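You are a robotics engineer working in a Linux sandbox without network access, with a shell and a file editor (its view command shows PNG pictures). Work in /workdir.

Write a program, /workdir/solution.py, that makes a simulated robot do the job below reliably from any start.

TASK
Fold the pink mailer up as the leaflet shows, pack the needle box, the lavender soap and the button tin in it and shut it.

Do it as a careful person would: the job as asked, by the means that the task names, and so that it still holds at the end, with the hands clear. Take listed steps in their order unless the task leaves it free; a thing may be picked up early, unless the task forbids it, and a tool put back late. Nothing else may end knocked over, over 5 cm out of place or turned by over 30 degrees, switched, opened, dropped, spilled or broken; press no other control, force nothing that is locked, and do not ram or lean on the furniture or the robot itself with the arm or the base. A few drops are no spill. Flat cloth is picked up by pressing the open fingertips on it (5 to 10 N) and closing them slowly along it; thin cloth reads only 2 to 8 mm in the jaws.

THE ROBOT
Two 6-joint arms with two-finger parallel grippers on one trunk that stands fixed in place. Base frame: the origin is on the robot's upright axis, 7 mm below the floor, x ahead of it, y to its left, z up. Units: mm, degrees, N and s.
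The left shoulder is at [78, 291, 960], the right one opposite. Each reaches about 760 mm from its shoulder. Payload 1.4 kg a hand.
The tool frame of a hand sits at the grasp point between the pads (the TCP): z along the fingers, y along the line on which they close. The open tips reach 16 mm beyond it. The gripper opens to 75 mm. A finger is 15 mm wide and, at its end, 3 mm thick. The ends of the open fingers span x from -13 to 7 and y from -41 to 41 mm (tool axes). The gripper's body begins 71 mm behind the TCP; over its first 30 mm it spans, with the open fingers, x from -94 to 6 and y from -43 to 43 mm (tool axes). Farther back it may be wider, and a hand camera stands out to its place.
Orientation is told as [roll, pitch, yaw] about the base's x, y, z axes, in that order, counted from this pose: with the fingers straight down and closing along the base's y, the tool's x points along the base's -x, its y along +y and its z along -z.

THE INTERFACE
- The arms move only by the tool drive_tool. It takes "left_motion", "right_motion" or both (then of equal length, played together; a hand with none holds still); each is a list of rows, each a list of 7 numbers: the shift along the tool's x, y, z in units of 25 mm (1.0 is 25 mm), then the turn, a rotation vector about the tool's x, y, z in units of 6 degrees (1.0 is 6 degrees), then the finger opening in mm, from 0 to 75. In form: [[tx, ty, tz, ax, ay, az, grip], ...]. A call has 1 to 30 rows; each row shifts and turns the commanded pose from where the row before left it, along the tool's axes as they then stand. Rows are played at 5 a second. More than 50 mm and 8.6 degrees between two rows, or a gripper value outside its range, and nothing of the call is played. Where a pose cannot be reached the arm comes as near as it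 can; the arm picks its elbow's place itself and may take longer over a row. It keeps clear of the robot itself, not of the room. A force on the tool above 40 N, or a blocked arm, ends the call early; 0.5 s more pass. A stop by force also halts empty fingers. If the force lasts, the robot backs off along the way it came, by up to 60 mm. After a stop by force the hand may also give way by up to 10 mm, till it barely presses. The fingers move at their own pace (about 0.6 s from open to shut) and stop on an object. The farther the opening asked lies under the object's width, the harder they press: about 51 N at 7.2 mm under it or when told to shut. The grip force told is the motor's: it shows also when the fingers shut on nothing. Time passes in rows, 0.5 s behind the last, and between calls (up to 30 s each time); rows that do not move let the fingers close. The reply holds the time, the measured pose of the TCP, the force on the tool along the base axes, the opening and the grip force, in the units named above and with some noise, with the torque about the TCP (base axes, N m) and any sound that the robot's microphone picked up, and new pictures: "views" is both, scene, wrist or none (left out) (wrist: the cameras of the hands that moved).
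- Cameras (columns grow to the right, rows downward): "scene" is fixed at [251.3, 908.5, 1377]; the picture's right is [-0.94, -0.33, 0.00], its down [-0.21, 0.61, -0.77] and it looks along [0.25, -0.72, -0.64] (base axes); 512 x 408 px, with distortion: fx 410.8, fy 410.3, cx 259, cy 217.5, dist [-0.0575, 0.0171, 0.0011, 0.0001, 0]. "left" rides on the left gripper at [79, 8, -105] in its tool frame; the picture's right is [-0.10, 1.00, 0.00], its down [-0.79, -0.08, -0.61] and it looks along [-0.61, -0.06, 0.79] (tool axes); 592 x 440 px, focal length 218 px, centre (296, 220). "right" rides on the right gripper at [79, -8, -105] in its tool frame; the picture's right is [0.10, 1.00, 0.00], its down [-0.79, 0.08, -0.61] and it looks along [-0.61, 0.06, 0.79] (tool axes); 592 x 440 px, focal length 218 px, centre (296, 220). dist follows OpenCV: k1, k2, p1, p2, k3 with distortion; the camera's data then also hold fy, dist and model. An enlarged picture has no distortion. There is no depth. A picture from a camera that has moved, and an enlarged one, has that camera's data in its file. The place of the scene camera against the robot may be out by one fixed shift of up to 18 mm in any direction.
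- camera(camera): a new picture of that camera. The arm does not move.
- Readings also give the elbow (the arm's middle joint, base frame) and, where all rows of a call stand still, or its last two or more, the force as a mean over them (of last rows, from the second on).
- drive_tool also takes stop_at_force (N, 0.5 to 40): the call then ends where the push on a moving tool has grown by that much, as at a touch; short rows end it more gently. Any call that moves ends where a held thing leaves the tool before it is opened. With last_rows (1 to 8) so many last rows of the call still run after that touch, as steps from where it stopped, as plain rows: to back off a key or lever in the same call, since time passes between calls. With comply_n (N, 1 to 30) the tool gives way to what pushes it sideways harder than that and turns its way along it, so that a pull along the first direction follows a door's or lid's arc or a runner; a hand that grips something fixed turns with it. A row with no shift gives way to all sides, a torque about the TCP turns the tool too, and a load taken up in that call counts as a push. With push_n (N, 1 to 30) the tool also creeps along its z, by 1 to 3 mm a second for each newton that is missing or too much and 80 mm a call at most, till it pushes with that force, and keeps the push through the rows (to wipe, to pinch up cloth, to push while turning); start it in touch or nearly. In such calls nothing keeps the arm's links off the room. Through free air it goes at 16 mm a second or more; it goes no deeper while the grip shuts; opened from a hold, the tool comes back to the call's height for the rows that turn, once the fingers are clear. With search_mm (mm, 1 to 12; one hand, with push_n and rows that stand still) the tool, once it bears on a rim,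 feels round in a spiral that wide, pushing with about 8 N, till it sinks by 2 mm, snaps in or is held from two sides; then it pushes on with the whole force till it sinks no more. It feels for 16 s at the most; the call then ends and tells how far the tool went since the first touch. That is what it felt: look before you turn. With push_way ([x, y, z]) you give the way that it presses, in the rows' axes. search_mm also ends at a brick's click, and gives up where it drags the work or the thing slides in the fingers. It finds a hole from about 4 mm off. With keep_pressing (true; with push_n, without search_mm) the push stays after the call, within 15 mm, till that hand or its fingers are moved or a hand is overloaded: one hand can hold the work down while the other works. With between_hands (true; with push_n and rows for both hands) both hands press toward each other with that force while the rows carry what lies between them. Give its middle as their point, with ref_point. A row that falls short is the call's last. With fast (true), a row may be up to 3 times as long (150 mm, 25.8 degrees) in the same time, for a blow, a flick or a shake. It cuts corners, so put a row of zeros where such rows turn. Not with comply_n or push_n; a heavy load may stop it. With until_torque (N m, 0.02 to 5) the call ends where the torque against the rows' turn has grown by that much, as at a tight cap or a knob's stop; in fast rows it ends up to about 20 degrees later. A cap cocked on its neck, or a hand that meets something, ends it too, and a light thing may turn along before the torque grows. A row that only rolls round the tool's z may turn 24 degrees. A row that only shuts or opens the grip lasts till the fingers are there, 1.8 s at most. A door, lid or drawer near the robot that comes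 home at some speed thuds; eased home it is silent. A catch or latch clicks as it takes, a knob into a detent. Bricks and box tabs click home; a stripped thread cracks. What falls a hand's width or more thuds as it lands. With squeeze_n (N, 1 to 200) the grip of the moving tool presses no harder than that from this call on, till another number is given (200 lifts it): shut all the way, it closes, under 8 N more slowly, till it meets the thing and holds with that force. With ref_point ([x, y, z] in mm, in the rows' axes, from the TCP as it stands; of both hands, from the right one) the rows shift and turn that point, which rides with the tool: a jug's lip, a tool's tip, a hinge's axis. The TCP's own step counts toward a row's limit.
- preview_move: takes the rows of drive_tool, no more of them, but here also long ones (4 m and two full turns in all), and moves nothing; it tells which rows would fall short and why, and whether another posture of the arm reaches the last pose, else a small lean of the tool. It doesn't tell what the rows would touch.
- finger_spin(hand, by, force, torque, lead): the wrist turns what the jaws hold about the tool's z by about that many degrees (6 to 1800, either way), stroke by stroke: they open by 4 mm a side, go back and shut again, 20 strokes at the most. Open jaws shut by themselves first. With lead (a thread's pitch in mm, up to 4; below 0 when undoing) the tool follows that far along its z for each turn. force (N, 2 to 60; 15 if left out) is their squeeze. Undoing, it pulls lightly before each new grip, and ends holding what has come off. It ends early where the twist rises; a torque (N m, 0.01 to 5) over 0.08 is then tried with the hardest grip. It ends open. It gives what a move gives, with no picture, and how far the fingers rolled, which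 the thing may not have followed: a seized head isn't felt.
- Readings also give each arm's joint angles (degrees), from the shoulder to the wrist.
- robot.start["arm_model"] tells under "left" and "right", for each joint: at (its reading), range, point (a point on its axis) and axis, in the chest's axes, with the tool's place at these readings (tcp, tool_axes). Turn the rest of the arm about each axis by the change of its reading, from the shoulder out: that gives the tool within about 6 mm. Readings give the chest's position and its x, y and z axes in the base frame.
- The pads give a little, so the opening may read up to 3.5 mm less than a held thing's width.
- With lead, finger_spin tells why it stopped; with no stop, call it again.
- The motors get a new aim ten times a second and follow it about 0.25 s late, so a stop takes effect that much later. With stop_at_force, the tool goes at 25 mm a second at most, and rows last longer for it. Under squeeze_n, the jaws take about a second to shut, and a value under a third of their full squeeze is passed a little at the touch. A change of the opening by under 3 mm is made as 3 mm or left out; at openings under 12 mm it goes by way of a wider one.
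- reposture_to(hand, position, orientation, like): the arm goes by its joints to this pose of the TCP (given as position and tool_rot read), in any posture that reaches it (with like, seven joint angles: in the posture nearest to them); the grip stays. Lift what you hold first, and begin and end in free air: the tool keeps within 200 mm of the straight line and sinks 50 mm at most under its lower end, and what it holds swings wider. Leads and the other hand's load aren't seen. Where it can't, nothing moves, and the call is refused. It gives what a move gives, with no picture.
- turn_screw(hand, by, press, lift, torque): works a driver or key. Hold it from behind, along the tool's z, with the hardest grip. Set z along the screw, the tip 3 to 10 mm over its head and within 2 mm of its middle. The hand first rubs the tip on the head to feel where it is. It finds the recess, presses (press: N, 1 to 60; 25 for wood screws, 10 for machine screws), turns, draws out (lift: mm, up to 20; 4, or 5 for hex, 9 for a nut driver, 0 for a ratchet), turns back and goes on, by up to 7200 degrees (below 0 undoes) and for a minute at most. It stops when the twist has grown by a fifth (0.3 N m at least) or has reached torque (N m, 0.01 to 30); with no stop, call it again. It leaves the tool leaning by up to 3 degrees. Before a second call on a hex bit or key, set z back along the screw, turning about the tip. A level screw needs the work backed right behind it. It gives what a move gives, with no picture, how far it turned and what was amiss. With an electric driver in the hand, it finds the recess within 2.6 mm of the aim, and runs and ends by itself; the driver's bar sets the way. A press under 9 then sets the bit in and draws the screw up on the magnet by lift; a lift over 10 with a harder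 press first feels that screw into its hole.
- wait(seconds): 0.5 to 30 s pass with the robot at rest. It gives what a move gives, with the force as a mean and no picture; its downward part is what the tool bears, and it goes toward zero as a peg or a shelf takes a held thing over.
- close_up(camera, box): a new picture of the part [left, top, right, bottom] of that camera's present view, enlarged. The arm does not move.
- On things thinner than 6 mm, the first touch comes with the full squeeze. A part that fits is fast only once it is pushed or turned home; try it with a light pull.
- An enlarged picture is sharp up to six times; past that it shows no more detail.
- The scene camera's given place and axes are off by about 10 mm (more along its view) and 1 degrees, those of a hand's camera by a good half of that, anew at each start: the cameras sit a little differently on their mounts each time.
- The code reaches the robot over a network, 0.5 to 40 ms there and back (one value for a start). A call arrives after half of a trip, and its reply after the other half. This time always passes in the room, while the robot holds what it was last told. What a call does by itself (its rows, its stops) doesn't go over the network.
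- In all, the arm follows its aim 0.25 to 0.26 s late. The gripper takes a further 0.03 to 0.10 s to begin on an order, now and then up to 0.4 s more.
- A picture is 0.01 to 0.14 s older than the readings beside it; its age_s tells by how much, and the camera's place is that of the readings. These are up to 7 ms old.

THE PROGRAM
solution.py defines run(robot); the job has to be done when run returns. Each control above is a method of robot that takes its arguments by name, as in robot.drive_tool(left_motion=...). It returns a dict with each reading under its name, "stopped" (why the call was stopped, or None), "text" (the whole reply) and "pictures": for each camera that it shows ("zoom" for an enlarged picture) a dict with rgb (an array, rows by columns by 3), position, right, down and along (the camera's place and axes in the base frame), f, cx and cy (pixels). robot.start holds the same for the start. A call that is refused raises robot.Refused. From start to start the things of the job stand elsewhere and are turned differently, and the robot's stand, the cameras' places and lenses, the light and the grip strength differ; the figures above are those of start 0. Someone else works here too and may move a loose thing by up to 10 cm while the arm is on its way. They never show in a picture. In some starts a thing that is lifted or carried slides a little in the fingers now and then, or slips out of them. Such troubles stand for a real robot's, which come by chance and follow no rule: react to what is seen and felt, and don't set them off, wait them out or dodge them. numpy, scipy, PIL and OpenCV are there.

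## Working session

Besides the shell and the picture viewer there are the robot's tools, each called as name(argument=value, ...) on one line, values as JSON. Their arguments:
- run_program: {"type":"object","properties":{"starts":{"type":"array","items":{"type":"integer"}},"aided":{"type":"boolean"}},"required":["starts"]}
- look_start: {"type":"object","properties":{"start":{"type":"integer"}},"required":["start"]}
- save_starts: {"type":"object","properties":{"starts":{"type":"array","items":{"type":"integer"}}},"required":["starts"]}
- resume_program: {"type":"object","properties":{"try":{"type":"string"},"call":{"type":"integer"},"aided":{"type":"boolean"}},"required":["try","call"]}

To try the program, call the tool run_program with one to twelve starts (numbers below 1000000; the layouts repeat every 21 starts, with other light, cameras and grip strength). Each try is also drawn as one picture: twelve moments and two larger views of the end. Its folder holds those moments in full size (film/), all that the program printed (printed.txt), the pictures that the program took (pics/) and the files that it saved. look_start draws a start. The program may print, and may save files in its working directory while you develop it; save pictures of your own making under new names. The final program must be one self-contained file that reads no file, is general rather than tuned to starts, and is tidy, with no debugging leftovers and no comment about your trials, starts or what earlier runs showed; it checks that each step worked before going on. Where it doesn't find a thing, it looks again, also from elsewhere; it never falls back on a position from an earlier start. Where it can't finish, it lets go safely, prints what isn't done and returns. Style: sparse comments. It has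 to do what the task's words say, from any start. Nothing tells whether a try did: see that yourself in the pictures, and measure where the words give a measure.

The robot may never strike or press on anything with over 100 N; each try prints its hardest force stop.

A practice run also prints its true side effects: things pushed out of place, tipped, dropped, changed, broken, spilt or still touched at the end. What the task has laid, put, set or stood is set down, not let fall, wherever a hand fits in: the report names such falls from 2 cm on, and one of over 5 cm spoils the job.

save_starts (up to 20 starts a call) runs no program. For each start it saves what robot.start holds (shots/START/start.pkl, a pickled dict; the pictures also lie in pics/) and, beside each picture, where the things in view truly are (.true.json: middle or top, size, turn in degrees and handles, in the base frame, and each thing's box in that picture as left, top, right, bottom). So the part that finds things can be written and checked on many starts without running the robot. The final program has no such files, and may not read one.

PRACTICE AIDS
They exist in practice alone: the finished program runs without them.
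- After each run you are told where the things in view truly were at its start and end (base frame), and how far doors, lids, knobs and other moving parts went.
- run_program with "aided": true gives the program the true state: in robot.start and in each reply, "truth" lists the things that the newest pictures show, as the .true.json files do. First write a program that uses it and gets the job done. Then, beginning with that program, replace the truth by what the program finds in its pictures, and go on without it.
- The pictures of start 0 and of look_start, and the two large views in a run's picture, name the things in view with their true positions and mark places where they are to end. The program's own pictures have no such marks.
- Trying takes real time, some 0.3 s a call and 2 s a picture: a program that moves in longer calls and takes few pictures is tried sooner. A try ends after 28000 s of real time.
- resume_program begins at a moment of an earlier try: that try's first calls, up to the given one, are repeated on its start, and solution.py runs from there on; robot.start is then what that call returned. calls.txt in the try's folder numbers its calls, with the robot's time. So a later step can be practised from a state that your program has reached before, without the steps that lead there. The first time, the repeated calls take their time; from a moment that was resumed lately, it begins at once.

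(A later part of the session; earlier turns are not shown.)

```bash
cd /workdir && cat src/60_work.py
```

```text
# ---------------------------------------------------------------- working with both hands

Plan = collections.namedtuple('Plan', 'cost arm path hold', defaults=[None] * 3)
EASY, HARD = 28, 60  # costs of plans
POSES = np.stack(np.meshgrid(range(320, 501, 15), range(-160, 381, 15), range(-220, 31, 5), indexing='ij'), -1)


def apart(poses, others):
    """About how many mm the mailer's rim moves between poses."""
    return np.linalg.norm((poses - others) * [1, 1, 3], axis=-1)


def way_lengths(pose, toll):
    """The length of the best way from a pose to each of the others, with a toll for each one that it passes."""
    direct, steps = apart(POSES, pose), apart(POSES[:3, :3, :3], POSES[1, 1, 1])
    lengths = np.where(direct < direct.min() + 10, direct, 1e5)
    for _ in range(90):
        lengths = np.minimum(lengths, ndimage.grey_erosion(lengths, structure=-steps, mode='nearest') + toll)
    return lengths.ravel()


def pushed(mailer, point, way, middle, gyration):
    """The poses that the mailer goes through when it is pushed one way at a point, all in its own axes."""
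    step = gyration / 12
    rate = np.degrees(np.cross(point - middle, way)[2] * step / gyration ** 2)
    yaws = mailer.yaw + rate * np.arange(1, 17)
    places = mailer.at(*middle) + np.cumsum(spin(Z, yaws - rate / 2) @ way * step, 0) - spin(Z, yaws) @ middle
    return np.vstack([mailer.pose, np.c_[places[:, :2], yaws]])


def nudges(blank):
    """The ways to push the flat blank by its edges: each is a stroke, its place and the poses that it brings."""
    for panel, point, outward in zip(EDGE_PANEL[::2], EDGE_POINT[::2], EDGE_OUTWARD[::2]):
        along = 17 * np.cross(Z, outward)
        around = [16 * outward, along - 3 * outward, -along - 3 * outward]
        free, *flanks = blank.distance(blank.at(*point) + around @ blank.axes.T)
        for way in spin(Z, vec(-18, 0, 18)) @ -outward if free > 13 and max(flanks) < 0 else ():
            yield nudging, (NAMES[panel], point[:2], outward[:2]), pushed(blank, point, way, 61 * Y, 147)


def prods(tray):
    """The ways to push the finished tray by its walls."""
    for side, share in itertools.product((-1, 1), np.linspace(-1, 1, 7)):
        for wall, spot in (('outer', side), (side * 138, 40 * share)), ('back' if side > 0 else 'front', (72 * share, side * 96)):
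            place, axes = tray.on(wall, *spot)
            yield prodding, (wall, spot), pushed(tray, tray.local(place), axes[:, 2] @ tray.axes, 15 * Y, 90)


def drags(mailer, goal):
    """The ways to draw the mailer by its floor, toward a pose or straight ahead."""
    for way, spot in itertools.product(((goal - mailer.pose) * [1, 1, 0] + X, 120 * X), ((0, 0), (0, 35))):
        yield dragging, spot, np.linspace(mailer.pose, mailer.pose + way, 17)


class Hands:
    """Strokes by one hand while the other holds the mailer down."""

    def __init__(self, rig, mailer, table):
        self.rig, self.mailer, self.table = rig, mailer, table
        self.planner = Planner(rig, table)
        self.holder, self.opening, self.failures = None, 0, 0

    def travel(self, arm, q, grip=None):
        """Waypoints to a posture; the other hand steps aside if need be."""
        self.rig.confirm(arm)
        with contextlib.suppress(Trouble):
            return self.planner.route(arm, q, self.mailer, grip)
        other = self.rig.other(arm)
        if other is not self.holder:
            self.rig.confirm(other)
            self.rig.move(other, *self.planner.route(other, PARKED[other.side], self.mailer))
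        return self.planner.route(arm, q, self.mailer, grip)

    def park(self, arm):
        if span(solve(arm.side, *arm.aim)[0], PARKED[arm.side]) > 8:
            self.rig.move(arm, *self.travel(arm, PARKED[arm.side]))

    def make_way(self, arm, path):
        other = self.rig.other(arm)
        if jostling(np.stack(sweep(arm, path), 1), standing(other)).max() > -10:
            self.park(other)

    def take_hold(self, arm, point):
        self.opening, above = point.get('grip', 0), solve(arm.side, *entry(point, point['axes']))[0]
        pinch = [dict(at=point['first'], step=12), dict(grip=0, rows=7), dict(push=point['push'] / 2)] if self.opening else []
        self.rig.move(arm, *self.travel(arm, above, self.opening), *pinch, dict(at=point['at'], axes=point['axes'], step=5),
                      dict(push=0.6 * point['push'], rows=2), squeeze_n=22)
        self.holder, spare = arm, max(32 - np.linalg.norm(arm.felt), 0) / np.linalg.norm(point['push'])
        self.rig.move(arm, dict(push=min(0.6 + 0.7 * spare, 1) * point['push'], rows=2))

    def let_go(self):
        if self.holder:
            arm, self.holder = self.holder, None
            tip, axes = arm.aim
            self.rig.move(arm, dict(push=0 * Z, rows=2), dict(grip=self.opening, rows=1 + self.opening // 10),
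                          dict(at=tip + 10 * Z), dict(at=tip + 10 * Z - (12 + 1.5 * self.opening) * axes[:, 2]))

    def best_hold(self, arm, holds, shapes, others, limit):
        best = np.inf, None
        for rank, hold in enumerate(holds):
            points = [{'later': shapes, 'first': each['at'] + 18 * Z, **each} for each in (hold, hold.get('then')) if each]
            cost, path = self.planner.stroke(arm, points, others, min(limit, best[0]) - rank)
            if path:
                best = cost + rank, path
        return best

    def change_hold(self, hold):
        arm = self.holder
        path = self.best_hold(arm, [hold], (), standing(self.rig.other(arm)), 90)[1]
        if not path:
            raise Trouble('the hands do not reach')
        self.let_go()
        self.take_hold(arm, path[0])

    def plan(self, strokes, holds=(), limit=HARD):
        """Choose one of some strokes, the hand for it and one of some holds for the other hand."""
        stroke, best = self.planner.stroke, Plan(limit)
        alone = [(*stroke(arm, points, (), limit), points, arm) for points in strokes for arm in self.rig.arms]
        for least, path, points, arm in sorted(alone, key=lambda plan: plan[0]):
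            if path and not holds:
                return Plan(least, arm, path)
            other, shapes = self.rig.other(arm), [point['shape'] for point in points if 'alone' not in point][::-2]
            if least + 3 < best.cost:
                more, hold = self.best_hold(other, holds, shapes, sweep(arm, path), best.cost - least)
                best = Plan(least + more, arm, path, hold) if hold else best
            if least + 15 < best.cost:
                tips = [np.tile(point['at'], (2, len(BALL_RADIUS), 1)) for point in path[::-2] if 'alone' not in point]
                more, hold = self.best_hold(other, holds, shapes, tips, best.cost - least)
                if hold:
                    cost, beside = stroke(arm, points, sweep(other, hold), best.cost - more)
                    best = Plan(cost + more, arm, beside, hold) if beside else best
        return best

    def best_pose(self, recipe, usual, limit):
        """Search the free poses round some usual ones for that in which a step is easiest."""
        odds = np.min([np.linalg.norm((POSES - pose) / [35, 90, 14], axis=-1) + rank
                       for rank, pose in enumerate(np.atleast_2d(usual))], 0)
        poses, odds = (each[odds < 4.5 + self.failures] for each in (POSES, odds))
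        odds[self.table.lack(self.mailer, poses) > 0] = np.inf
        best = None
        for tried in range(30 + 20 * self.failures):
            pose = poses[odds.argmin()]
            if odds.min() == np.inf or best is not None and limit < 20 + tried:
                break
            strokes, holds = recipe(self.mailer.moved(*pose))
            plan = self.plan([[dict(point, wary=True) for point in points] for points in strokes], holds, limit)
            best, limit = (pose, plan.cost) if plan.path else (best, limit)
            odds += 1.5 * np.exp(-(((poses - pose) / [25, 50, 10]) ** 2).sum(1))
        print('   best pose', best, round(limit), tried)  # DEBUG
        return best

    def arrange(self, recipe, usual, easy=EASY):
        """Bring the mailer into a pose that suits a step; returns the plan for it.

        The recipe gives the strokes and holds that would do for the mailer in a given pose.
        """
        def short_of(pose, tolerance):
            return pose is not None and apart(self.mailer.pose, pose) > tolerance

        goal, plan = None, Plan(HARD)
        for attempt in range(9):
            if self.mailer.roll:
                self.set_upright()
                continue
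            plan = self.plan(*recipe(self.mailer))
            if plan.cost < easy + 2 * attempt - 10 * self.failures or attempt == 8:
                break
            if not short_of(goal, 15):
                goal = self.best_pose(recipe, usual, plan.cost - 6)
            if not short_of(goal, 10 if plan.path else 0) or not self.shift(goal):
                break
        print('plan', round(plan.cost), plan.arm and plan.arm.side, end=' ')  # DEBUG
        return plan if plan.path or not self.failures else self.plan(*recipe(self.mailer), 2 * HARD)

    def prepare(self, recipe, usual, easy=EASY):
        """Bring mailer and hands to the beginning of a step; returns the free hand and its path."""
        return self.begin(self.arrange(recipe, usual, easy))

    def begin(self, plan):
        _, arm, path, hold = plan
        if not path:
            raise Trouble('the hands do not reach')
        if hold:
            self.make_way(self.rig.other(arm), hold)
            self.take_hold(self.rig.other(arm), hold[0])
        else:
            self.make_way(arm, path)
        self.approach(arm, path[0])
        return arm, path

    def approach(self, arm, point):
        """Go to a stroke's first point; from above if it is low, for fingertips that scrape the table dig in."""
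        lift = max(self.table.height + 13 - point['at'][2], 0) * Z
        lift *= arm.slack(point['at'] + lift, point['axes']) > 1
        q = solve(arm.side, point['at'] + lift, point['axes'])[0]
        self.rig.move(arm, *self.travel(arm, q, point.get('grip', 0)), dict(point, at=point['at'] + lift), squeeze_n=20)
        self.rig.settle(arm, 2.5, 2)
        if lift.any():
            self.rig.move(arm, dict(point, step=7))

    def guide(self, arm, path, **options):
        """Go along a path point by point, with as much of each push as the card turns out to take."""
        share = 1
        for point in path:
            push = point.get('push', 0 * Z)
            self.rig.move(arm, dict(point, push=share * push), **options)
            if push.any():
                share = np.clip(0.4 * share + 0.6 * arm.pressing(unit(push)) / np.linalg.norm(push), 0.3, 2)
            self.note(arm, f'g{share:.2f}')  # DEBUG

    def stopover(self, goal):
        """The pose to make for next on a free way to another."""
        def scrapes(stops):
            lack = np.maximum(self.table.lack(self.mailer, np.linspace(start, stops, 24)) - tight, 0)
            return 60 * lack.max(0) + apart(stops, start) * lack.mean(0)

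        start = self.mailer.pose
        tight = np.clip(self.table.lack(self.mailer, np.array([start, goal])).max(), 3, 12)
        if not scrapes(goal):
            return goal
        toll = 10 * np.maximum(self.table.lack(self.mailer, POSES), 0)
        first, rest, poses = way_lengths(start, toll), way_lengths(goal, toll), POSES.reshape(-1, 3)
        lengths = first + rest + 500 * (rest > rest[first.argmin()] - 30)
        likely = np.argsort(lengths)[np.r_[:200, 200:3000:7]]
        cramped = beyond(-poses[likely, 0], -min(goal[0], 365), 8)
        return poses[likely[np.argmin(scrapes(poses[likely]) + cramped + lengths[likely] + 0.5 * rest[likely])]]

    def slide(self, goal, *ways):
        """The plan for that one of some ways to push or draw the mailer that takes it nearest to a pose."""
        strokes, places, poses = zip(*ways)
        poses = np.array(poses)
        lack = np.maximum(self.table.lack(self.mailer, poses), 0)
        left = apart(poses, goal) + 5 * (np.maximum.accumulate(lack, 1) - lack[:, :1] + lack) + beyond(-poses[..., 0], -330, 8)
        for _ in range(150):
            which, length = np.unravel_index(left[:, 1:].argmin(), left[:, 1:].shape)
            shapes = [self.mailer.moved(*poses[which, round(i)]) for i in np.linspace(0, length + 1, length // 4 + 2)]
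            plan = self.plan([strokes[which](shapes, places[which])], limit=EASY)
            if plan.path:
                break
            left[which, max(length - 1, 0):] = np.inf
        return plan

    def tow(self, goal):
        """The plan that leads the mailer toward a pose by its front wall, or else slides it."""
        mailer = self.mailer
        flat = [('front ear', s) for s in (-1, 1) if mailer['front ear', s] < 20]
        for share in (1, 0.6, 0.3):
            shapes = [mailer.moved(*mailer.pose + part * (goal - mailer.pose)) for part in np.linspace(0, share, 6)]
            plan = self.plan([leading(shapes, ('front', (u, -103), (0, -1)), 30, touch=flat) for u in (0, -40, 40)])
            if plan.cost < 45:
                return plan
        return self.slide(goal, *prods(mailer) if mailer.rolled(-1) and mailer.rolled(1) else drags(mailer, goal))

    def shift(self, goal):
        """Move the mailer toward another pose; returns whether there was a way to."""
        mailer, goal = self.mailer, self.stopover(goal)
        plan = self.tow(goal) if mailer['front'] > 55 else self.slide(goal, *drags(mailer, goal), *nudges(mailer))
        print('   shift', plan.path and plan.path[-1]['shape'].pose.round(), round(plan.cost), plan.arm and plan.arm.side)  # DEBUG
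        if not plan.path:
            return False
        arm, path = self.begin(plan)
        self.rig.move(arm, *path[1:-2], dict(rows=2), squeeze_n=30)
        self.note(arm, 'slid')  # DEBUG
        farther = arm.aim[0] + np.clip(arm.aim[0] - arm.tip, -12, 12) * [1, 1, 0]
        if arm.slack(farther, arm.aim[1]) > 0:
            self.rig.move(arm, dict(at=farther, rows=3))
        self.rig.move(arm, *path[-2:])
        self.mailer = path[-1]['shape']
        self.look()
        return True

    def set_upright(self):
        """Bring a mailer that has toppled back onto its floor."""
        shapes = [self.mailer.tipped(roll) for roll in np.linspace(self.mailer.roll, 0, 6)]
        pokes = [poking(shapes, ('outer', s), (s * 135, -30), -3) for s in (-1, 1) if self.mailer['outer', s] < 20]
        leads = [leading(shapes, ('front', (u, -103), (0, -1))) for u in (0, -40, 40)]
        arm, path = self.begin(self.plan(pokes + leads, limit=90))
        self.guide(arm, path[1:], squeeze_n=30)
        self.rig.move(arm, dict(push=0 * Z, rows=2), dict(at=arm.aim[0] + 15 * Z))
        self.mailer = shapes[-1]
        self.look()

    def watch(self, target, slant=0.9):
        """Let go, and take pictures of a place with all cameras."""
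        self.let_go()
        for arm in sorted(self.rig.arms, key=lambda each: -each.tip[2]):
            path = self.planner.stroke(arm, [watching(self.mailer, arm, target, slant)], standing(self.rig.other(arm)))[1]
            self.rig.move(arm, *self.travel(arm, path[0]['q'] if path else PARKED[arm.side]), dict(grip=75, rows=3))
        scene = View(self.rig.robot.start['pictures']['scene'], self.rig)
        corners = scene.project(target + 230 * np.vstack([np.eye(3), -np.eye(3)]))
        box = np.clip([corners.min(0), corners.max(0)], 0, scene.size).ravel()
        return [*map(self.rig.view, self.rig.arms), self.rig.view(box=box)]

    def look(self, expected=()):
        """See where the mailer is and how its creases stand, some of which should have taken new angles."""
        shapes = [self.mailer.folded(expected), self.mailer] if expected else [self.mailer]
        self.mailer = due = shapes[0]
        spots = [due.on(name, *PANELS[name][3].mean(0))[0] for name in ('floor', 'floor', 'lid', *expected)]
        unlikely = [due.tipped(0) if due.roll else due.toppled()] if due['back'] > 25 else []
        for slant, turns, more in (0.9, [0], []), (0.5, [0, -35, 35], unlikely), (0.7, range(-150, 181, 30), []):
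            views = self.watch(np.mean(spots[:4], 0), slant)
            guesses = [shape.moved(*due.pose + yaw * Z) for yaw in turns for shape in shapes + more]
            found, seen = follow(views, guesses, list(expected))
            self.see(views, shapes, expected, found, seen)  # DEBUG
            if seen > 0.33:
                self.mailer = found
                return
        raise Trouble('the mailer is not to be seen')

    def withdraw(self, arm):
        """Ease a hand off whatever it touches, backward or else upward."""
        (tip, axes), grip = arm.pose, min(arm.width + 18, 75) * (arm.width > 1)
        self.rig.move(arm, dict(at=tip, push=0 * Z, spot=0 * Z, grip=grip, rows=4))
        ways = np.linspace(10 * Z - 45 * axes[:, 2], 45 * Z, 4)
        q, slack = solve(arm.side, tip + ways, np.tile(axes, (4, 1, 1)))
        lack = np.maximum(jostling(bodies(arm, q, grip), standing(self.rig.other(arm))) - 8, 0) + 99 * (slack < 2)
        self.rig.move(arm, dict(at=tip + ways[lack.argmin()], step=10))

    def recover(self):
        holder, self.holder = self.holder, None
        for arm in sorted(self.rig.arms, key=lambda each: each is holder):
            with contextlib.suppress(Trouble):
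                self.withdraw(arm)

    def attempt(self, step, *arguments):
        """Do a step; after trouble, free the hands and see how things stand."""
        for _ in range(3):
            try:
                return step(*arguments)
            except Trouble as trouble:
                print('TROUBLE', trouble)  # DEBUG
                self.planner.caution += 8 * ('would meet' in str(trouble))
                self.recover()
                step, arguments, last = self.look, (), trouble
        raise last

    def finish(self):
        for arm in self.rig.arms:
            with contextlib.suppress(Trouble):
                self.let_go()
                self.park(arm)
```

```bash
cd /workdir && ls runs/129* | head -30; ls runs/129_start110/ ; sed -n 620,660p runs/129_start110/calls.txt | cut -c1-260; cat exp/zv.py
```

```text
runs/129_start106:
calls.txt
film
film.png
pics
printed.txt
solution.py

runs/129_start108:
calls.txt
film
film.png
pics
printed.txt
solution.py

runs/129_start109:
calls.txt
film
film.png
pics
printed.txt
solution.py

runs/129_start110:
calls.txt
film
film.png
pics
printed.txt
calls.txt
film
film.png
pics
printed.txt
solution.py
620 1474.2 s drive_tool
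621 1474.9 s drive_tool
622 1477.5 s drive_tool
623 1479.4 s drive_tool
624 1479.5 s camera
625 1482.5 s drive_tool
626 1487.2 s drive_tool
627 1487.3 s camera
628 1487.3 s camera
629 1487.4 s close_up
630 1491.2 s drive_tool
631 1500.2 s drive_tool
632 1501.2 s drive_tool
633 1508.1 s drive_tool
634 1508.9 s drive_tool
635 1509.6 s drive_tool
636 1510.8 s drive_tool
637 1513.1 s drive_tool
638 1514.5 s drive_tool
639 1515.6 s drive_tool
640 1516.8 s drive_tool
641 1517.9 s drive_tool
642 1519.1 s drive_tool
643 1519.8 s drive_tool
644 1521.3 s drive_tool
645 1522.9 s drive_tool
646 1524.0 s drive_tool
647 1526.0 s drive_tool
648 1532.2 s drive_tool
649 1536.7 s drive_tool
650 1536.8 s camera
651 1536.8 s camera
652 1536.9 s close_up
653 1545.7 s drive_tool
654 1553.0 s drive_tool
655 1554.2 s drive_tool
656 1556.4 s drive_tool
657 1558.1 s drive_tool
658 1563.4 s drive_tool
659 1563.4 s camera
660 1563.5 s camera
import cv2,numpy as np,sys,glob
run,kind,lo,hi=sys.argv[1],sys.argv[2],int(sys.argv[3]),int(sys.argv[4])
fs=sorted((int(f.split('/')[-1].split('_')[0]),f) for k in kind.split(',') for f in glob.glob(f'/workdir/runs/{run}/pics/*_{k}.png'))
ims=[]
for n,f in fs:
    if lo<=n<=hi:
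        im=cv2.resize(cv2.imread(f),(360,290));cv2.putText(im,str(n),(5,20),0,.7,(0,0,255),2);ims.append(im)
ims=ims[:20]
while len(ims)%4: ims.append(ims[0]*0)
cv2.imwrite('/workdir/v/a.png',np.vstack([np.hstack(ims[i:i+4]) for i in range(0,len(ims),4)]))
```

```bash
cd /workdir && cat src/55_strokes.py
```

```text
# ---------------------------------------------------------------- strokes

def thickness(tools, ways, length=13):
    """How far the end of the shut fingers stands out one way, for each attitude."""
    end = HAND[HAND[:, 2] >= -length]
    return (np.einsum('...ij,...i->...j', tools, ways) @ end[:, :3].T + end[:, 3]).max(-1, keepdims=True)


def beyond(values, limit, scale):
    return (np.maximum(values - limit, 0) / scale) ** 2


def rim(shape, edge):
    """A point on a panel's edge, the way out of the panel there and the way in which the panel folds."""
    panel, point, outward = edge
    place, axes = shape.on(panel, *point)
    return place, axes @ unit(vec(*outward, 0)), axes[:, 2]


def behind(shape, edge, force=0, gap=0, reach=13, **more):
    """A stroke's point with the fingertips behind a panel, bearing on its edge or just inside of it."""
    place, outward, normal = rim(shape, edge)
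    lowest = shape.table + np.clip(0.4 * (place[2] - shape.table) - 4, 1, 7)

    def slope(tools):
        return np.maximum(np.degrees(np.arctan2(-tools[..., 2] @ normal, -tools[..., 2] @ outward)), 0)

    def at(tools):
        angle = slope(tools)[..., None]
        face, back = cos(angle) * normal - sin(angle) * outward, cos(angle) * outward + sin(angle) * normal
        tip = place - back * reach - face * (thickness(tools, face, reach) + CARD / 2 + gap)
        sunk = np.maximum(lowest + thickness(tools, -Z) - tip[..., 2:], 0)
        return tip + back * sunk / np.maximum(back[..., 2:], 0.3)

    def wish(tools):
        return beyond(slope(tools), 45, 10) + beyond(-tools[..., 0] @ normal, 0.2, 0.12)

    point = dict(at=at, wish=wish, shape=shape, step=10)
    if gap <= 0:
        point.update(push=force * normal, touch=[edge[0], PANELS[edge[0]][0]])
    return dict(point, **more)


def shoving(shapes, edge, force, **more):
    """A stroke that pushes a panel on through some shapes."""
    return [behind(shapes[0], edge, gap=12, **more)] + [
        behind(shape, edge, force * min(i, 1), -8 * (i < 2), **more) for i, shape in enumerate(shapes)]


def poking(shapes, panel, spot, force):
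    """A stroke that pushes a panel on through some shapes with the very fingertips."""
    def point(shape, gap, push):
        place, axes = shape.on(panel, *spot)
        way = axes[:, 2] * np.sign(force)
        return dict(at=lambda tools: place - way * (thickness(tools, way) + CARD / 2 + gap), shape=shape,
                    push=push * way, step=10)

    return [point(shapes[0], 14, 0)] + [point(shape, 1, abs(force) * min(i, 1)) for i, shape in enumerate(shapes)]


def prodding(shapes, place):
    """A stroke that pushes the finished tray through some poses by a spot on a wall."""
    return [dict(point, steady=10) for point in poking(shapes, *place, 1) + poking(shapes[-1:], *place, 1)[::-1]]


def beside(shape, edge, out, up=-CARD / 2, **more):
    """A stroke's point with the upright fingers' flat side toward the edge of a panel."""
    place, outward, _ = rim(shape, edge)
    level = shape.way(*edge[2])
    options = np.vstack([attitude(-Z, np.cross(Z, level * side)) @ spin(Y, np.arange(-30, 31, 5)) for side in (-1, 1)])
    return dict(at=lambda tools: place + 3 * level + out * outward + (up + 7 * abs(tools[..., 2:, 0])) * Z, shape=shape,
                options=options, wish=lambda tools: (tools[..., 2, 0] / 0.25) ** 2, **{'steady': 100, 'step': 12, **more})


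def prying(shapes, edge, force):
    """A stroke that presses against the edge of a flat panel and so lifts it."""
    lifting = [beside(shape, edge, 0, -1, push=-force * rim(shape, edge)[1], touch=[edge[0]]) for shape in shapes[1:]]
    return [beside(shapes[0], edge, 14, 22), beside(shapes[0], edge, 8), *lifting, beside(shapes[-1], edge, 15, 0, push=0 * Z)]


def nudging(shapes, edge):
    """A stroke that pushes the flat blank by an edge through some poses."""
    pushing = [beside(shape, edge, 0, push=-3 * Z - 2 * shape.way(*edge[2]), touch=NAMES, steady=10) for shape in shapes]
    return [beside(shapes[0], edge, 18, 22), beside(shapes[0], edge, 14), *pushing,
            beside(shapes[-1], edge, 8, 4, push=0 * Z, rows=3), beside(shapes[-1], edge, 14, 25)]


def dragging(shapes, spot):
    """A stroke that draws the mailer through some places, unturned, with the upright fingertips pressed on its floor."""
    def point(shape, height, push):
        return dict(at=shape.at(*spot, height), push=push, shape=shape, steady=900, step=10, rows=2,
                    wish=lambda tools: (angle_to(tools[..., 2], -Z) / 7) ** 2)

    drawing = [point(shape, 0, 2.5 * unit(shapes[-1].centre - shapes[0].centre) - 6 * Z) for shape in shapes]
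    return [point(shapes[0], 25, 0 * Z), point(shapes[0], 0, -6 * Z), *drawing,
            point(shapes[-1], 0, -5 * Z), point(shapes[-1], 25, 0 * Z)]


def unrolling(shape, side):
    """A stroke in which the upright fingers pass out between the ears and take a side's inner wall along."""
    def point(u, w, force, touch=side_panels(side)[:3]):
        return dict(at=shape.at(side * u, 0, w), shape=shape, push=shape.way(side * force, 0), touch=touch, step=12,
                    wish=lambda tools: (angle_to(tools[..., 2], -Z) / 12) ** 2 + (tools[..., 0] @ shape.way(3, 0)) ** 2)

    return [point(40, 70, 0, ()), point(112, 70, 1), point(155, 48, 2), point(228, 25, 2), point(228, 25, 0), point(150, 150, 0)]


def straddling(shape, side, outside, gap, inside, lean, inward=0):
    """A stroke's point with one fingertip on a side's inner wall and one by its outer wall, some way from the top."""
    v = lean - 13
    near = shape.on(('outer', side), side * (171.4 - outside), v, -CARD / 2 - gap)[0]
    far, axes = shape.on(('inner', side), side * (178.2 + inside), v, -CARD / 2)
    return dict(at=(near + far) / 2, grip=min(np.linalg.norm(far - near), 75), options=pinching(far - near),
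                touch=side_panels(side),
                wish=lambda tools: ((tools[..., 2] @ shape.way(0, 1) - sin(lean)) / 0.2) ** 2,
                shape=shape, push=2.5 * axes[:, 2] - shape.way(side * inward, 0), step=8, rows=2)


def palming(shape, side, force):
    """A stroke's point with the fingers astride a rolled side and the edge of the gripper's body on its ridge."""
    options = np.array([attitude(shape.way(0, sin(lean), -cos(lean)), shape.way(0, -1)) for lean in (38, 42)])
    return dict(at=lambda tools: shape.at(side * 95, -34, HEIGHT + 3) - tools @ PALM_EDGE, options=options,
                shape=shape, touch=side_panels(side),
                hug=True, grip=15, push=-force * Z, step=6, rows=4)


def leading(shapes, edge, opening=40, away=45, steady=900, ease=25, first=None, touch=()):
    """A stroke that pinches a panel some way inside its edge and leads it through some shapes.

    If the mailer has another shape at first, the closing fingers take the panel from there.
    """
    def point(shape, back=0, actual=None, **more):
        _, outward, normal = rim(shape, edge)
        place, _, across = rim(actual or shape, edge)
        return dict(at=lambda tools: place - back * np.cross(across, np.cross(tools[..., 2], across)),
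                    shape=actual or shape, options=pinching(normal),
                    wish=lambda tools: (angle_to(tools[..., 2], -outward) / ease) ** 2,
                    steady=steady, touch=[edge[0], *touch], step=15, **more)

    frames = [shape.on(edge[0], 0, 0)[1] for shape in shapes]
    led = [point(shape, turned=frame @ last.T) for shape, frame, last in zip(shapes[1:], frames[1:], frames)]
    return [point(shapes[0], away, first, grip=opening), point(shapes[0], 0, first), point(shapes[0], grip=0, rows=7),
            *led, point(shapes[-1], grip=opening, rows=4), point(shapes[-1], away)]


def carrying(shape, thing, yaw, last_yaw):
    """A stroke that takes a thing by its sides, across a yaw, and sets it down turned in its place in the mailer."""
    def lean(tools):
        return (angle_to(tools @ vec(sin(15), 0, cos(15)), -Z) / 18) ** 2

    def point(place, yaw, opening, steady=900, **more):
        return dict(at=place, options=pinching(heading(yaw + 90), (-8, 0, 8)), shape=shape, grip=thing.size[1] + opening,
                    steady=steady, step=14, wish=lean, touch=['floor', 'front', 'back'], **more)

    def hidden(tools):
        corners = thing.middle + thing.corners[::3 if thing.round else 1] @ thing.axes.T
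        return np.any([shape.cast(corner, grasp + 54 * Z + tools @ EYE - corner) < 1 for corner in corners], 0)

    grasp = vec(*thing.middle[:2], shape.table + BOARD + 3)
    return [dict(point(grasp + 54 * Z, yaw, 20), wish=lambda tools: lean(tools) + 18 * hidden(tools)),
            point(grasp, yaw, 20, 25),
            point(shape.at(*thing.slot[:2], 106), last_yaw, 0, 25, turned=turn(Z * (last_yaw - yaw)), roll=360),
            point(shape.at(*thing.slot) - 4.5 * Z, last_yaw, 7)]


def forking(shape, side):
    """A stroke in which one finger sweeps a wing round onto the lid, and the other then meets it from behind."""
    corner, axes = shape.on('lid', side * 87, 192)
    outward, normal = side * axes[:, 0], axes[:, 2]

    def point(out, ahead, grip, angle, **more):
        return dict(at=corner + out * outward + (ahead - grip / 2) * normal, grip=grip, options=pinching(normal),
                    shape=shape.folded({('wing', side): angle}), touch=[('wing', side), 'lid'], steady=60, step=10,
                    wish=lambda tools: (angle_to(tools[..., 2], -outward) / 30) ** 2, **more)

    return [point(62, 36, 52, 55), point(20, 39, 52, 70), point(-12, 42, 52, 112),
            point(-34, 28, 38, 142), point(-38, 14, 14, 161, rows=12), point(-38, 30, 40, 140), point(36, 44, 54, 95)]


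def tucking(shape, lid, tuck, gap=0, force=0):
    """A stroke's point with one fingertip on the tuck flap and, once that is bent right in, the other on the lid."""
    shape, tilt = shape.folded({'lid': lid, 'tuck': tuck}), max(lid - 28, 0)
    near, (hinge, axes) = shape.on('tuck', 0, 291, -CARD / 2 - gap)[0], shape.on('lid', 0, 129.8, -CARD / 2)
    across = shape.way(0, cos(tilt), sin(tilt))
    grip = min((hinge - near) @ axes[:, 2] / (across @ axes[:, 2]) + 18 * (tuck < 120), 75)
    return dict(at=near + across * grip / 2, grip=grip, options=pinching(across), shape=shape, step=8, steady=6, rows=3,
                evenly=True, touch=['lid', 'tuck'], push=force * shape.way(0, sin(18 + lid / 2), -cos(18 + lid / 2)),
                wish=lambda tools: (tools[..., 2] @ shape.way(1, 0) / 0.4) ** 2)


def lowering(shape, lid, tilt, grip):
    """A stroke's point with the rear fingertip on the lid and the other one out in front of the mailer."""
    shape, across = shape.folded({'lid': lid, 'tuck': 180 - lid}), shape.way(0, cos(tilt), sin(tilt))
    return dict(tucking(shape, lid, 180 - lid), at=shape.on('lid', 0, 190, -CARD / 2)[0] - across * grip / 2, grip=grip,
                options=pinching(across), push=-4.5 * shape.way(0, cos(lid), sin(lid)),
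                touch=['lid', 'tuck', 'front'], alone=True)


def watching(shape, arm, target, slant):
    """A stroke's point from which a hand's camera looks down on a target, at some slant from that hand's side."""
    way = unit(slant * vec(0.55, -0.8 * np.sign(SHOULDER[arm.side][1]), 0) - Z)
    gaze = unit(GAZE + 0.12 * slant * X)
    return dict(at=lambda tools: target - tools @ (EYE + (290 + 70 * slant) * gaze), shape=shape, options=ATTITUDES, grip=38,
                room=30, wish=lambda tools: (angle_to(tools @ gaze, way) / 9) ** 2 + 2 * (1 + tools[..., 0, 0]))


def upright(tools):
    return (angle_to(tools[..., 2], -Z) / 22) ** 2 + (tools[..., 2, 1] / 0.3) ** 2 + beyond(abs(tools[..., 2, 1]), 0.45, 0.03)


def pins(shape, spots, force=14, **more):
    """Holds that press the shut fingertips on some spots of the flat card."""
    return [dict(at=shape.at(*spot, CARD / 2), push=-force * Z, shape=shape, wish=upright, **more) for spot in spots]


def clasp(shape, wall, side, force=14):
    """A hold that takes an ear and turns it down onto the floor, which also stands its wall upright."""
    ear, v = (wall + ' ear', side), 1 if wall == 'back' else -1
    stood, edge, rest = shape.folded({wall: 93, ear: 90}), (ear, (side * 131, v * 102), (0, v)), 93 - shape[wall]
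    fingers = shape.way(0, sin(8 + v * rest / 2), -cos(8 + v * rest / 2))
    return dict(leading([stood], edge, steady=0)[1], at=rim(stood, edge)[0], first=rim(shape, edge)[0], grip=24, push=-force * Z,
                askew=shape.way(-v * rest, 0), roll=360, wish=lambda tools: (angle_to(tools[..., 2], fingers) / 20) ** 2)


def wall_grips(shape, sides, force=18):
    """Holds that take a finished side by its ridge and press it down."""
    edges = [(('outer', s), (s * 152, v, 3.4), (s, 0)) for v in (0, -12, -24) for s in sides]
    return [dict(leading([shape], edge, ease=40)[1], at=rim(shape, edge)[0], first=rim(shape, edge)[0], grip=30,
                 push=-force * Z, touch=side_panels(edge[0][1]))
            for edge in edges]


def ridge_pins(shape, sides=(-1, 1), force=22):
    """Holds that lay the shut fingers across a finished side from outside."""
    def slanting(side):
        way = shape.way(-side * sin(50), 0.15, -cos(50))
        return lambda tools: (angle_to(tools[..., 2], way) / 8) ** 2 + (tools[..., 2, 0] / 0.25) ** 2

    return [dict(at=shape.at(s * 92, -22, HEIGHT + 2), push=-force * Z, shape=shape, wish=slanting(s),
                 touch=[*side_panels(s), ('wing', s)]) for s in sides]
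```

```bash
cd /workdir && python3 exp/zv.py 129_start119 zoom 500 1000 && cat mk.sh && cat exp/full.py && cat exp/dbg.py
```

```text
#!/bin/bash
# mk.sh STATE 'python statements' : builds a resume experiment with notes on
cd /workdir; cat > exp/cur.py <<EOT
@logged
def run(robot):
    H=resume(robot,'$1');Hands.quiet=${3:-0}
    $2
EOT
./build.sh exp/cur.py
for n in 'roll_side','tuck_in','fold_wing': loud(n)
run=logged(run)
import pickle, os, time
np.set_printoptions(precision=1,suppress=True,linewidth=200)
TRUE={'front wall':'front','back wall':'back','lid':'lid','tuck flap':'tuck'}
for _n,_s in(('left',-1),('right',1)):
    for _a,_b in(('front ear','front ear'),('back ear','back ear'),('lid wing','wing'),('outer wall','outer'),('wall top','top'),('inner wall','inner')): TRUE[_n+' '+_a]=(_b,_s)
def wrap(a): return (a+180)%360-180
def short(n): return n if isinstance(n,str) else ''.join(w[0] for w in n[0].split())+'-+'[n[1]>0]
def fmt(m): return f'{m.state[:3]} y{m.yaw:.1f} '+' '.join(f'{short(n)}={m[n]:.0f}' for n in CREASES if abs(m[n])>=1)
class Spy:
    def __init__(s,robot):
        s.robot=robot;s.start=robot.start;s.Refused=robot.Refused;s.n=0;s.T={};s.moved=0;s.note(robot.start)
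    def note(s,r):
        for t in r.get('truth') or []: t['n']=s.n;s.T[TRUE.get(t['name'].replace('pink mailer ',''),t['name'])]=t
        for l in r['text'].split('\n'):
            if 'sound' in l or 'heard' in l: print('   ##',s.n,l)
        if r.get('stopped'): print('   ## STOP',s.n,r['stopped'])
    def __getattr__(s,k):
        def f(**kw):
            r=getattr(s.robot,k)(**kw);s.n+=1
            if k=='drive_tool': s.moved=s.n
            s.note(r);return r
        return f
    def true(s):
        m=s.T.get('pink mailer')
        if not m: return ''
        p=f"{[int(c) for c in m['centre']]} y{m['yaw']:.0f} "+(f"t{m['tilt']} " if m['tilt'] else '')
        new=p!=s.__dict__.get('oldp');s.oldp=p
        return (p if new else '')+s.changes()+s.slid()
    def slid(s):
        old=s.__dict__.setdefault('oldt',{});out=''
        for n in 'needle box','lavender soap','button tin','narrow cream board':
            if n in s.T and s.T[n]['n']>=s.moved and s.T['pink mailer']['n']>=s.moved:
                c=vec(*s.T[n]['centre']);m=s.mailer();inside=m.contains(c);p=m.local(c) if inside else c
                if abs(p-old.setdefault(n,p)).max()>3.5: old[n]=p;out+=f" {n.split()[-1].upper()}{'' if inside else '!'}{p.round()}"
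        return out
    def changes(s):
        old=s.__dict__.setdefault('old',{});out=[]
        for n in CREASES:
            if n in s.T and s.T[n]['n']>=s.moved and abs(s.T[n]['now']-old.get(n,0))>=1.5: old[n]=s.T[n]['now'];out.append(f"{short(n)}={old[n]:.0f}")
        return ' '.join(out)
    def mailer(s):
        m=s.T['pink mailer'];return Mailer([*m['centre'],m['yaw'],0]+[s.T[n]['now'] if n in s.T else 0 for n in CREASES])
def overlay(view,m,name=None,reach=6):
    im=np.ascontiguousarray(view.rgb[...,::-1]).copy()
    tu,sh=m.placements();P=sh[EDGE_PANEL]+np.einsum('nij,nj->ni',tu[EDGE_PANEL],EDGE_POINT)
    vis=(m.cast(view.eye,P-view.eye)>.985)&((P-view.eye)@view.axes[:,2]>10)
    for p in view.project(P[vis]):
        if abs(p).max()<3000: cv2.circle(im,(int(round(p[0])),int(round(p[1]))),1,(255,0,0),-1)
    for p in match_edges(view,m,reach)[2]: im[int(round(p[1]))%im.shape[0],int(round(p[0]))%im.shape[1]]=(0,255,0)
    if name: cv2.imwrite(name,im)
    return im
def save_state(rig,name,say=1,**more):
    n=rig.robot.n+getattr(rig,'n0',0)
    pickle.dump(dict(arms=[dict(a.__dict__) for a in rig.arms],scene=rig.scene_mount,n=n,more=more),open(name+'.state','wb'));say and print('== state',name,'call',n)
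def load_state(rig,path):
    d=pickle.load(open(path,'rb'));rig.scene_mount=d['scene'];rig.n0=d['n']
    for a,s in zip(rig.arms,d['arms']): a.__dict__.update(s)
    return d['more']
def save_views(views,name):
    pickle.dump([{**{k:x for k,x in v.__dict__.items() if k not in('rig','tones','robot')},'arm':v.arm and v.arm.side,'postures':{a.side:q for a,q in v.postures.items()}} for v in views],open(name,'wb'))
def load_views(rig,name):
    out=[]
    for d in pickle.load(open(name,'rb')):
        v=View(dict(rgb=d['rgb'],f=1,cx=0,cy=0,right=X,down=Y,along=Z,position=Z),rig);v.__dict__.update(d)
        v.arm=d['arm'] and getattr(rig,d['arm']);v.postures={getattr(rig,s):q for s,q in d['postures'].items()};v.place();out.append(v)
    return out
def show(rig,arm,m,tag=''):
    I=lambda v:','.join(f'{x:.0f}' for x in v)
    print(rig.robot.n+getattr(rig,'n0',0),tag,arm.side[0],I(m.local(arm.tip)),'e',I((arm.tip-arm.aim[0])@m.axes),'F',I(arm.felt@m.axes),f'w{arm.width:.1f}' if arm.width>.3 else '',rig.robot.true())
DRY=PRECISE=False
def resume(robot,path):
    if 'scene' not in robot.start['pictures']: robot.start['pictures']['scene']=pickle.load(open(f"/workdir/shots/{int(path.split('start')[1].split('/')[0])%21}/start.pkl",'rb'))['pictures']['scene']
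    rig=Rig(Spy(robot));more=load_state(rig,'/workdir/runs/'+path+'.state');return thaw(rig,more)
def thaw(rig,more):
    t=Table.__new__(Table);t.__dict__.update(more['table']);t.low,t.tall=t.low.astype(float),t.tall.astype(float);th=things_to_pack()
    for x in th: x.__dict__.update(more['things'][x.name])
    t.things=th;H=Job(rig,Mailer(more['m']),t);H.things=th;H.truth=more['truth'];return H
def keep(H,name,say=0):
    t=dict(vars(H.table));t.pop('views',0);t.update(low=t['low'].astype(np.float16),tall=t['tall'].astype(np.float16),things=[x.name for x in t['things']])
    save_state(H.rig,name,say,m=H.mailer.state,truth=H.truth,table=t,things={x.name:dict(middle=x.middle,yaw=x.yaw,packed=x.packed) for x in H.things})
def callno(H): return H.rig.robot.n+getattr(H.rig,'n0',0)
def to_own(H,p): o,b,tw=H.truth;return o+b+turn(Z*tw)@(vec(*p)-o)
def true_mailer(H):
    S=H.rig.robot;m=Mailer(H.mailer.state);t=S.T.get('pink mailer')
    if t and t['n']>=S.moved: m.state[:2]=to_own(H,t['centre'])[:2];m.state[3]=m.yaw+wrap(t['yaw']+H.truth[2]-m.yaw)
    for n in CREASES:
        if n in S.T and S.T[n]['n']>=S.moved: m[n]=S.T[n]['now']
    return m
def diffs(m,t,lim=4):
    d=m.pose-t.pose;o=[f'xy{d[:2].round()}']*int(np.hypot(*d[:2])>5)+[f'yaw{d[2]:.1f}']*int(abs(d[2])>2)
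    t=t.folded({('inner',s):t['inner',s]+t['top',s]-m['top',s] for s in(-1,1)})
    return o+[f'{short(c)}={m[c]:.0f}({t[c]:.0f})' for c in CREASES if abs(m[c]-t[c])>lim and 'top' not in c]
def _see(H,views,shapes,expected,est,seen):
    n=callno(H);due=H.mailer;H.mailer=est;t=true_mailer(H);d=diffs(est,t,5);print('==',n,H.rig.robot.true(),*[f'q{seen:.2f}']*int(seen<.45),*(['~',*d] if d else []));save_views(views,f'look{n:04d}.views')
    pickle.dump(dict(expected=dict(expected),shapes=[s.state for s in shapes],true=t.state,est=est.state,q=seen),open(f'look{n:04d}.pkl','wb'))
    if np.linalg.norm((est.pose-t.pose)*[1,1,2])>18 or diffs(est.moved(*t.pose),t,16) or seen<=.33: print('WRONG')
    H.mailer=est if seen>.33 else due;keep(H,f'{n}')
Hands.see=_see
def _note(H,arm,tag):
    if getattr(H,'quiet',1): return
    if not DRY: H.rig.view(arm if tag[0]=='.' and not PRECISE else None)
    show(H.rig,arm,H.mailer,tag)
Hands.note=_note
def _note_survey(H):
    S=H.rig.robot;t=S.T['pink mailer'];o=vec(*t['centre']);H.truth=o,H.mailer.centre-o,wrap(H.mailer.yaw-t['yaw']);H.things=list(H.table.things)
    print('   bias',H.truth[1],round(H.truth[2],1),fmt(H.mailer),'things',*[f"{x.middle-to_own(H,S.T[x.name]['centre'])} {(x.yaw-H.truth[2]-S.T[x.name]['yaw']+90)%180-90:.0f}" for x in H.things if x.name in S.T])
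    n=callno(H);keep(H,f'{n}',1);save_views(H.table.views,f'survey{n:04d}.views');del H.table.views
Hands.note_survey=_note_survey
def plan_of(H,path):
    m=H.mailer
    for p in path: print('     ',m.local(p['at']),'z',p['axes'][:,2]@m.axes,'x',p['axes'][:,0]@m.axes,p['q'].round(),round(p.get('grip',-1)))
import sys,traceback
def logged(f):
    """Print to log.txt; only the last lines go to the reply."""
    def run(robot):
        with open('log.txt','w',1) as o,contextlib.redirect_stdout(o):
            try: f(robot);print('DONE')
            except Trouble as e: print('GAVE UP',e)
            except Exception: traceback.print_exc(file=o)
        print(''.join(open('log.txt').readlines()[-2:]))
    return run
def _snap(H,arm,tag,thing=None):
    if DRY: return
    v=H.rig.view(arm);n=callno(H);S=H.rig.robot;save_views([v],f'{tag}{n:04d}.views');T={k:t for k,t in S.T.items() if t['n']>=S.moved}
    pickle.dump(dict(guess=H.mailer.state,true=true_mailer(H).state,T=T),open(f'{tag}{n:04d}.pkl','wb'))
    if thing and thing.name in T:
        t=T[thing.name];m=S.mailer()
        if tag=='after': print('put',m.local(vec(*t['centre'])).round(),round((t['yaw']-m.yaw)%180-90),t['tilt'],end=' ')
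        else: print(tag,((to_own(H,t['centre'])-arm.tip)@arm.pose[1]).round(),end=' ')
Hands.snap=_snap
def verbose():
    b=Hands.begin
    def begin(H,plan):
        if plan.path: plan_of(H,(plan.hold or [])+plan.path)
        r=b(H,plan);H.holder and H.note(H.holder,'.hold');return r
    Hands.begin=begin
def loud(name):
    f=getattr(Job,name)
    def g(H,*a):
        Hands.quiet=0
        try: f(H,*a)
        finally: Hands.quiet=1
    g.__name__=name;setattr(Job,name,g)
def precise(side=1):
    global show,PRECISE;PRECISE=True
    def show(rig,arm,m,tag=''):
        I=lambda v,k=0:','.join(f'{x:.{k}f}' for x in v);S=rig.robot;t=S.T['pink mailer']
        A=lambda n:(f"{S.T[n]['now']:.1f}" if S.T[n]['n']>=S.moved else '?')
        print(S.n+getattr(rig,'n0',0),tag,arm.side[0],I(m.local(arm.tip),1),'e',I((arm.tip-arm.aim[0])@m.axes),'F',I(arm.felt@m.axes),f'w{arm.width:.1f} |',I(t['centre'][:2]),f"{t['yaw']:.0f}",t['tilt'] or '','| f',A('front'),'b',A('back'),'oti',*[A(c) for c in side_panels(side)[:3]])
def wrenches():
    t=Rig.take
    def take(rig,r):
        t(rig,r)
        with open('wrench.pkl','ab') as o: pickle.dump((rig.robot.n+getattr(rig,'n0',0),r['stopped'],{a.side:dict(q=a.q,cmd=solve(a.side,*a.command)[0],F=a.felt,T=r[a.side+'_ft_torque'],unsure=a.unsure,sag=a.sag,push=a.push) for a in rig.arms},r['text'] if r['stopped'] else ''),o)
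    Rig.take=take
```

View /workdir/v/a.png

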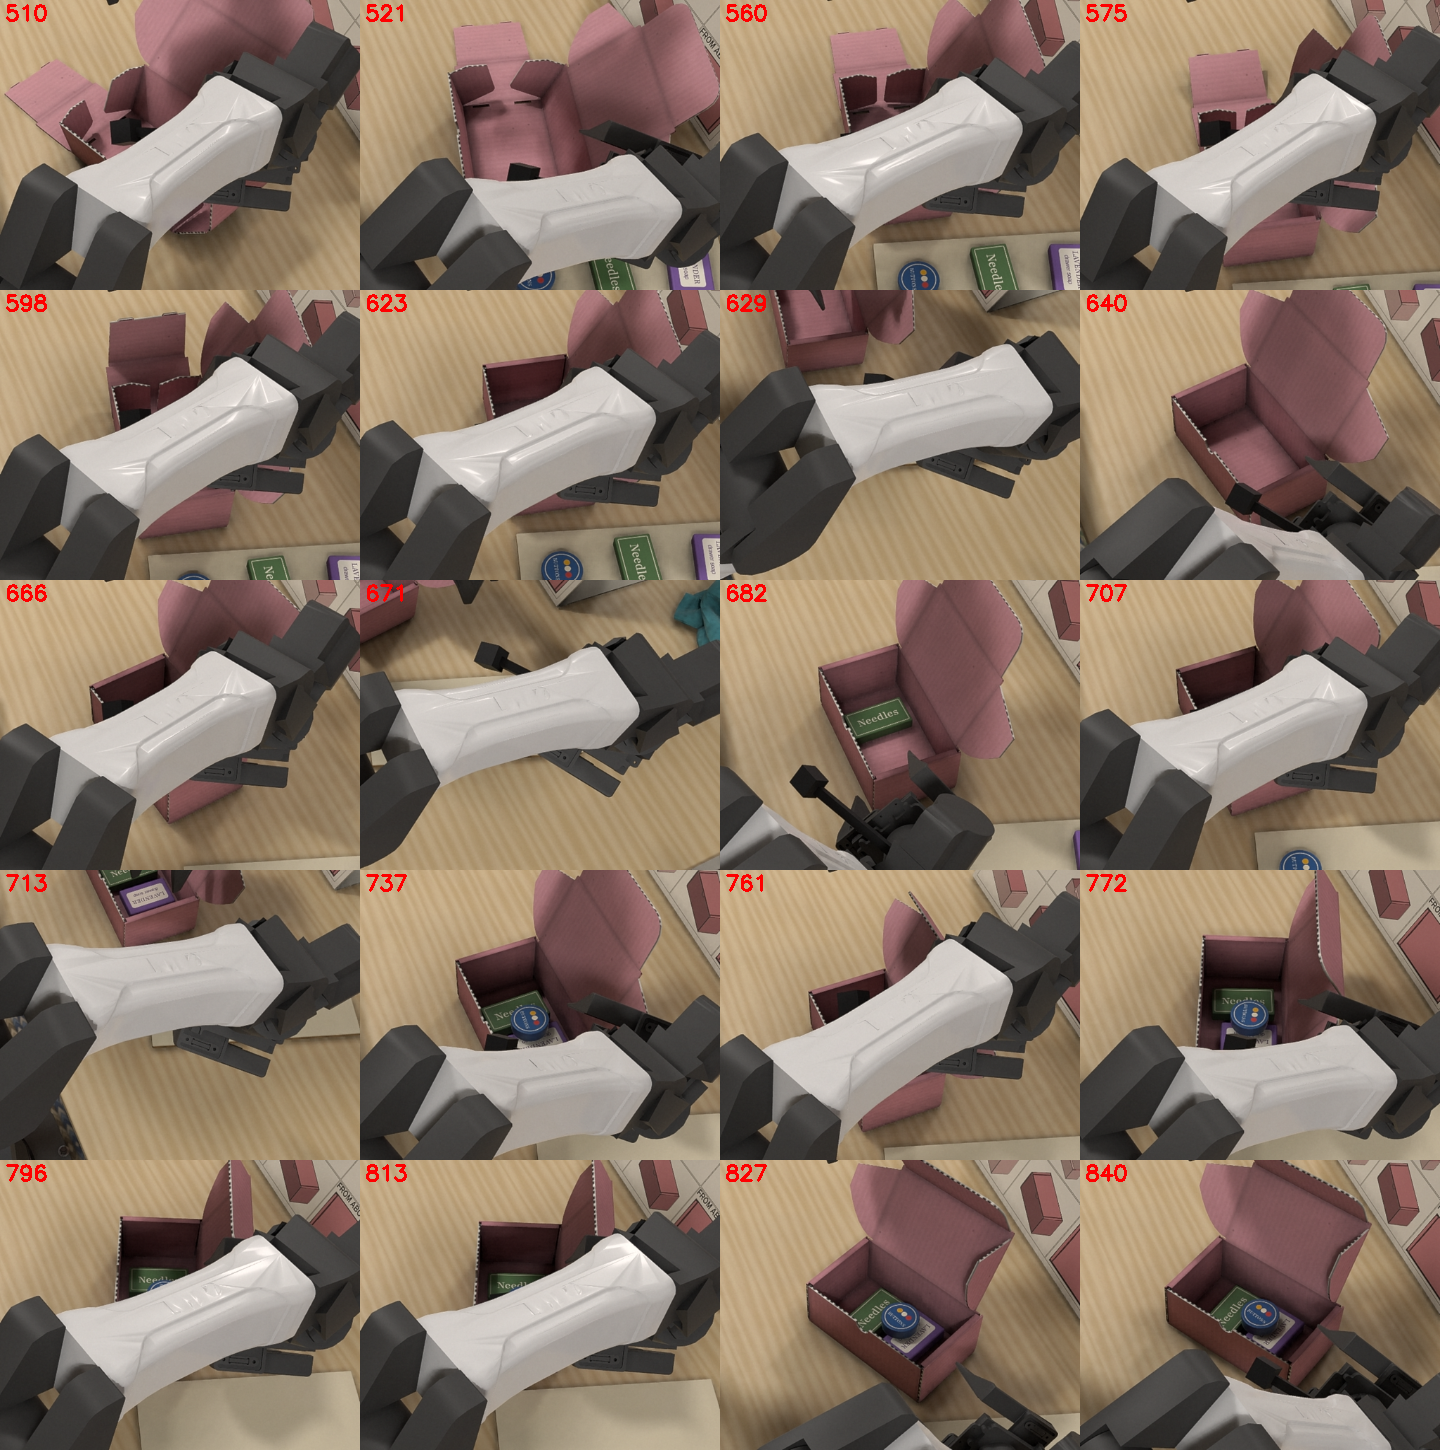

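```bash
cd /workdir && python3 exp/zv.py 129_start119 zoom 841 1300 && grep -n close_up runs/129_start119/calls.txt | awk '{print $1}' | cut -d: -f1 | tr '\n' ' '
```

```text
42 53 117 138 159 169 192 203 213 222 243 252 261 283 292 312 333 356 380 390 400 414 424 435 455 466 503 518 540 565 570 581 606 611 622 647 652 676 699 710 733 750 764 776 798 809 829 848 875 888 901 914 926 937 948 964 986 1000 1011 1035 1047 1069 1091 1105 1114 1123 1132 1141 1150 1159 
```

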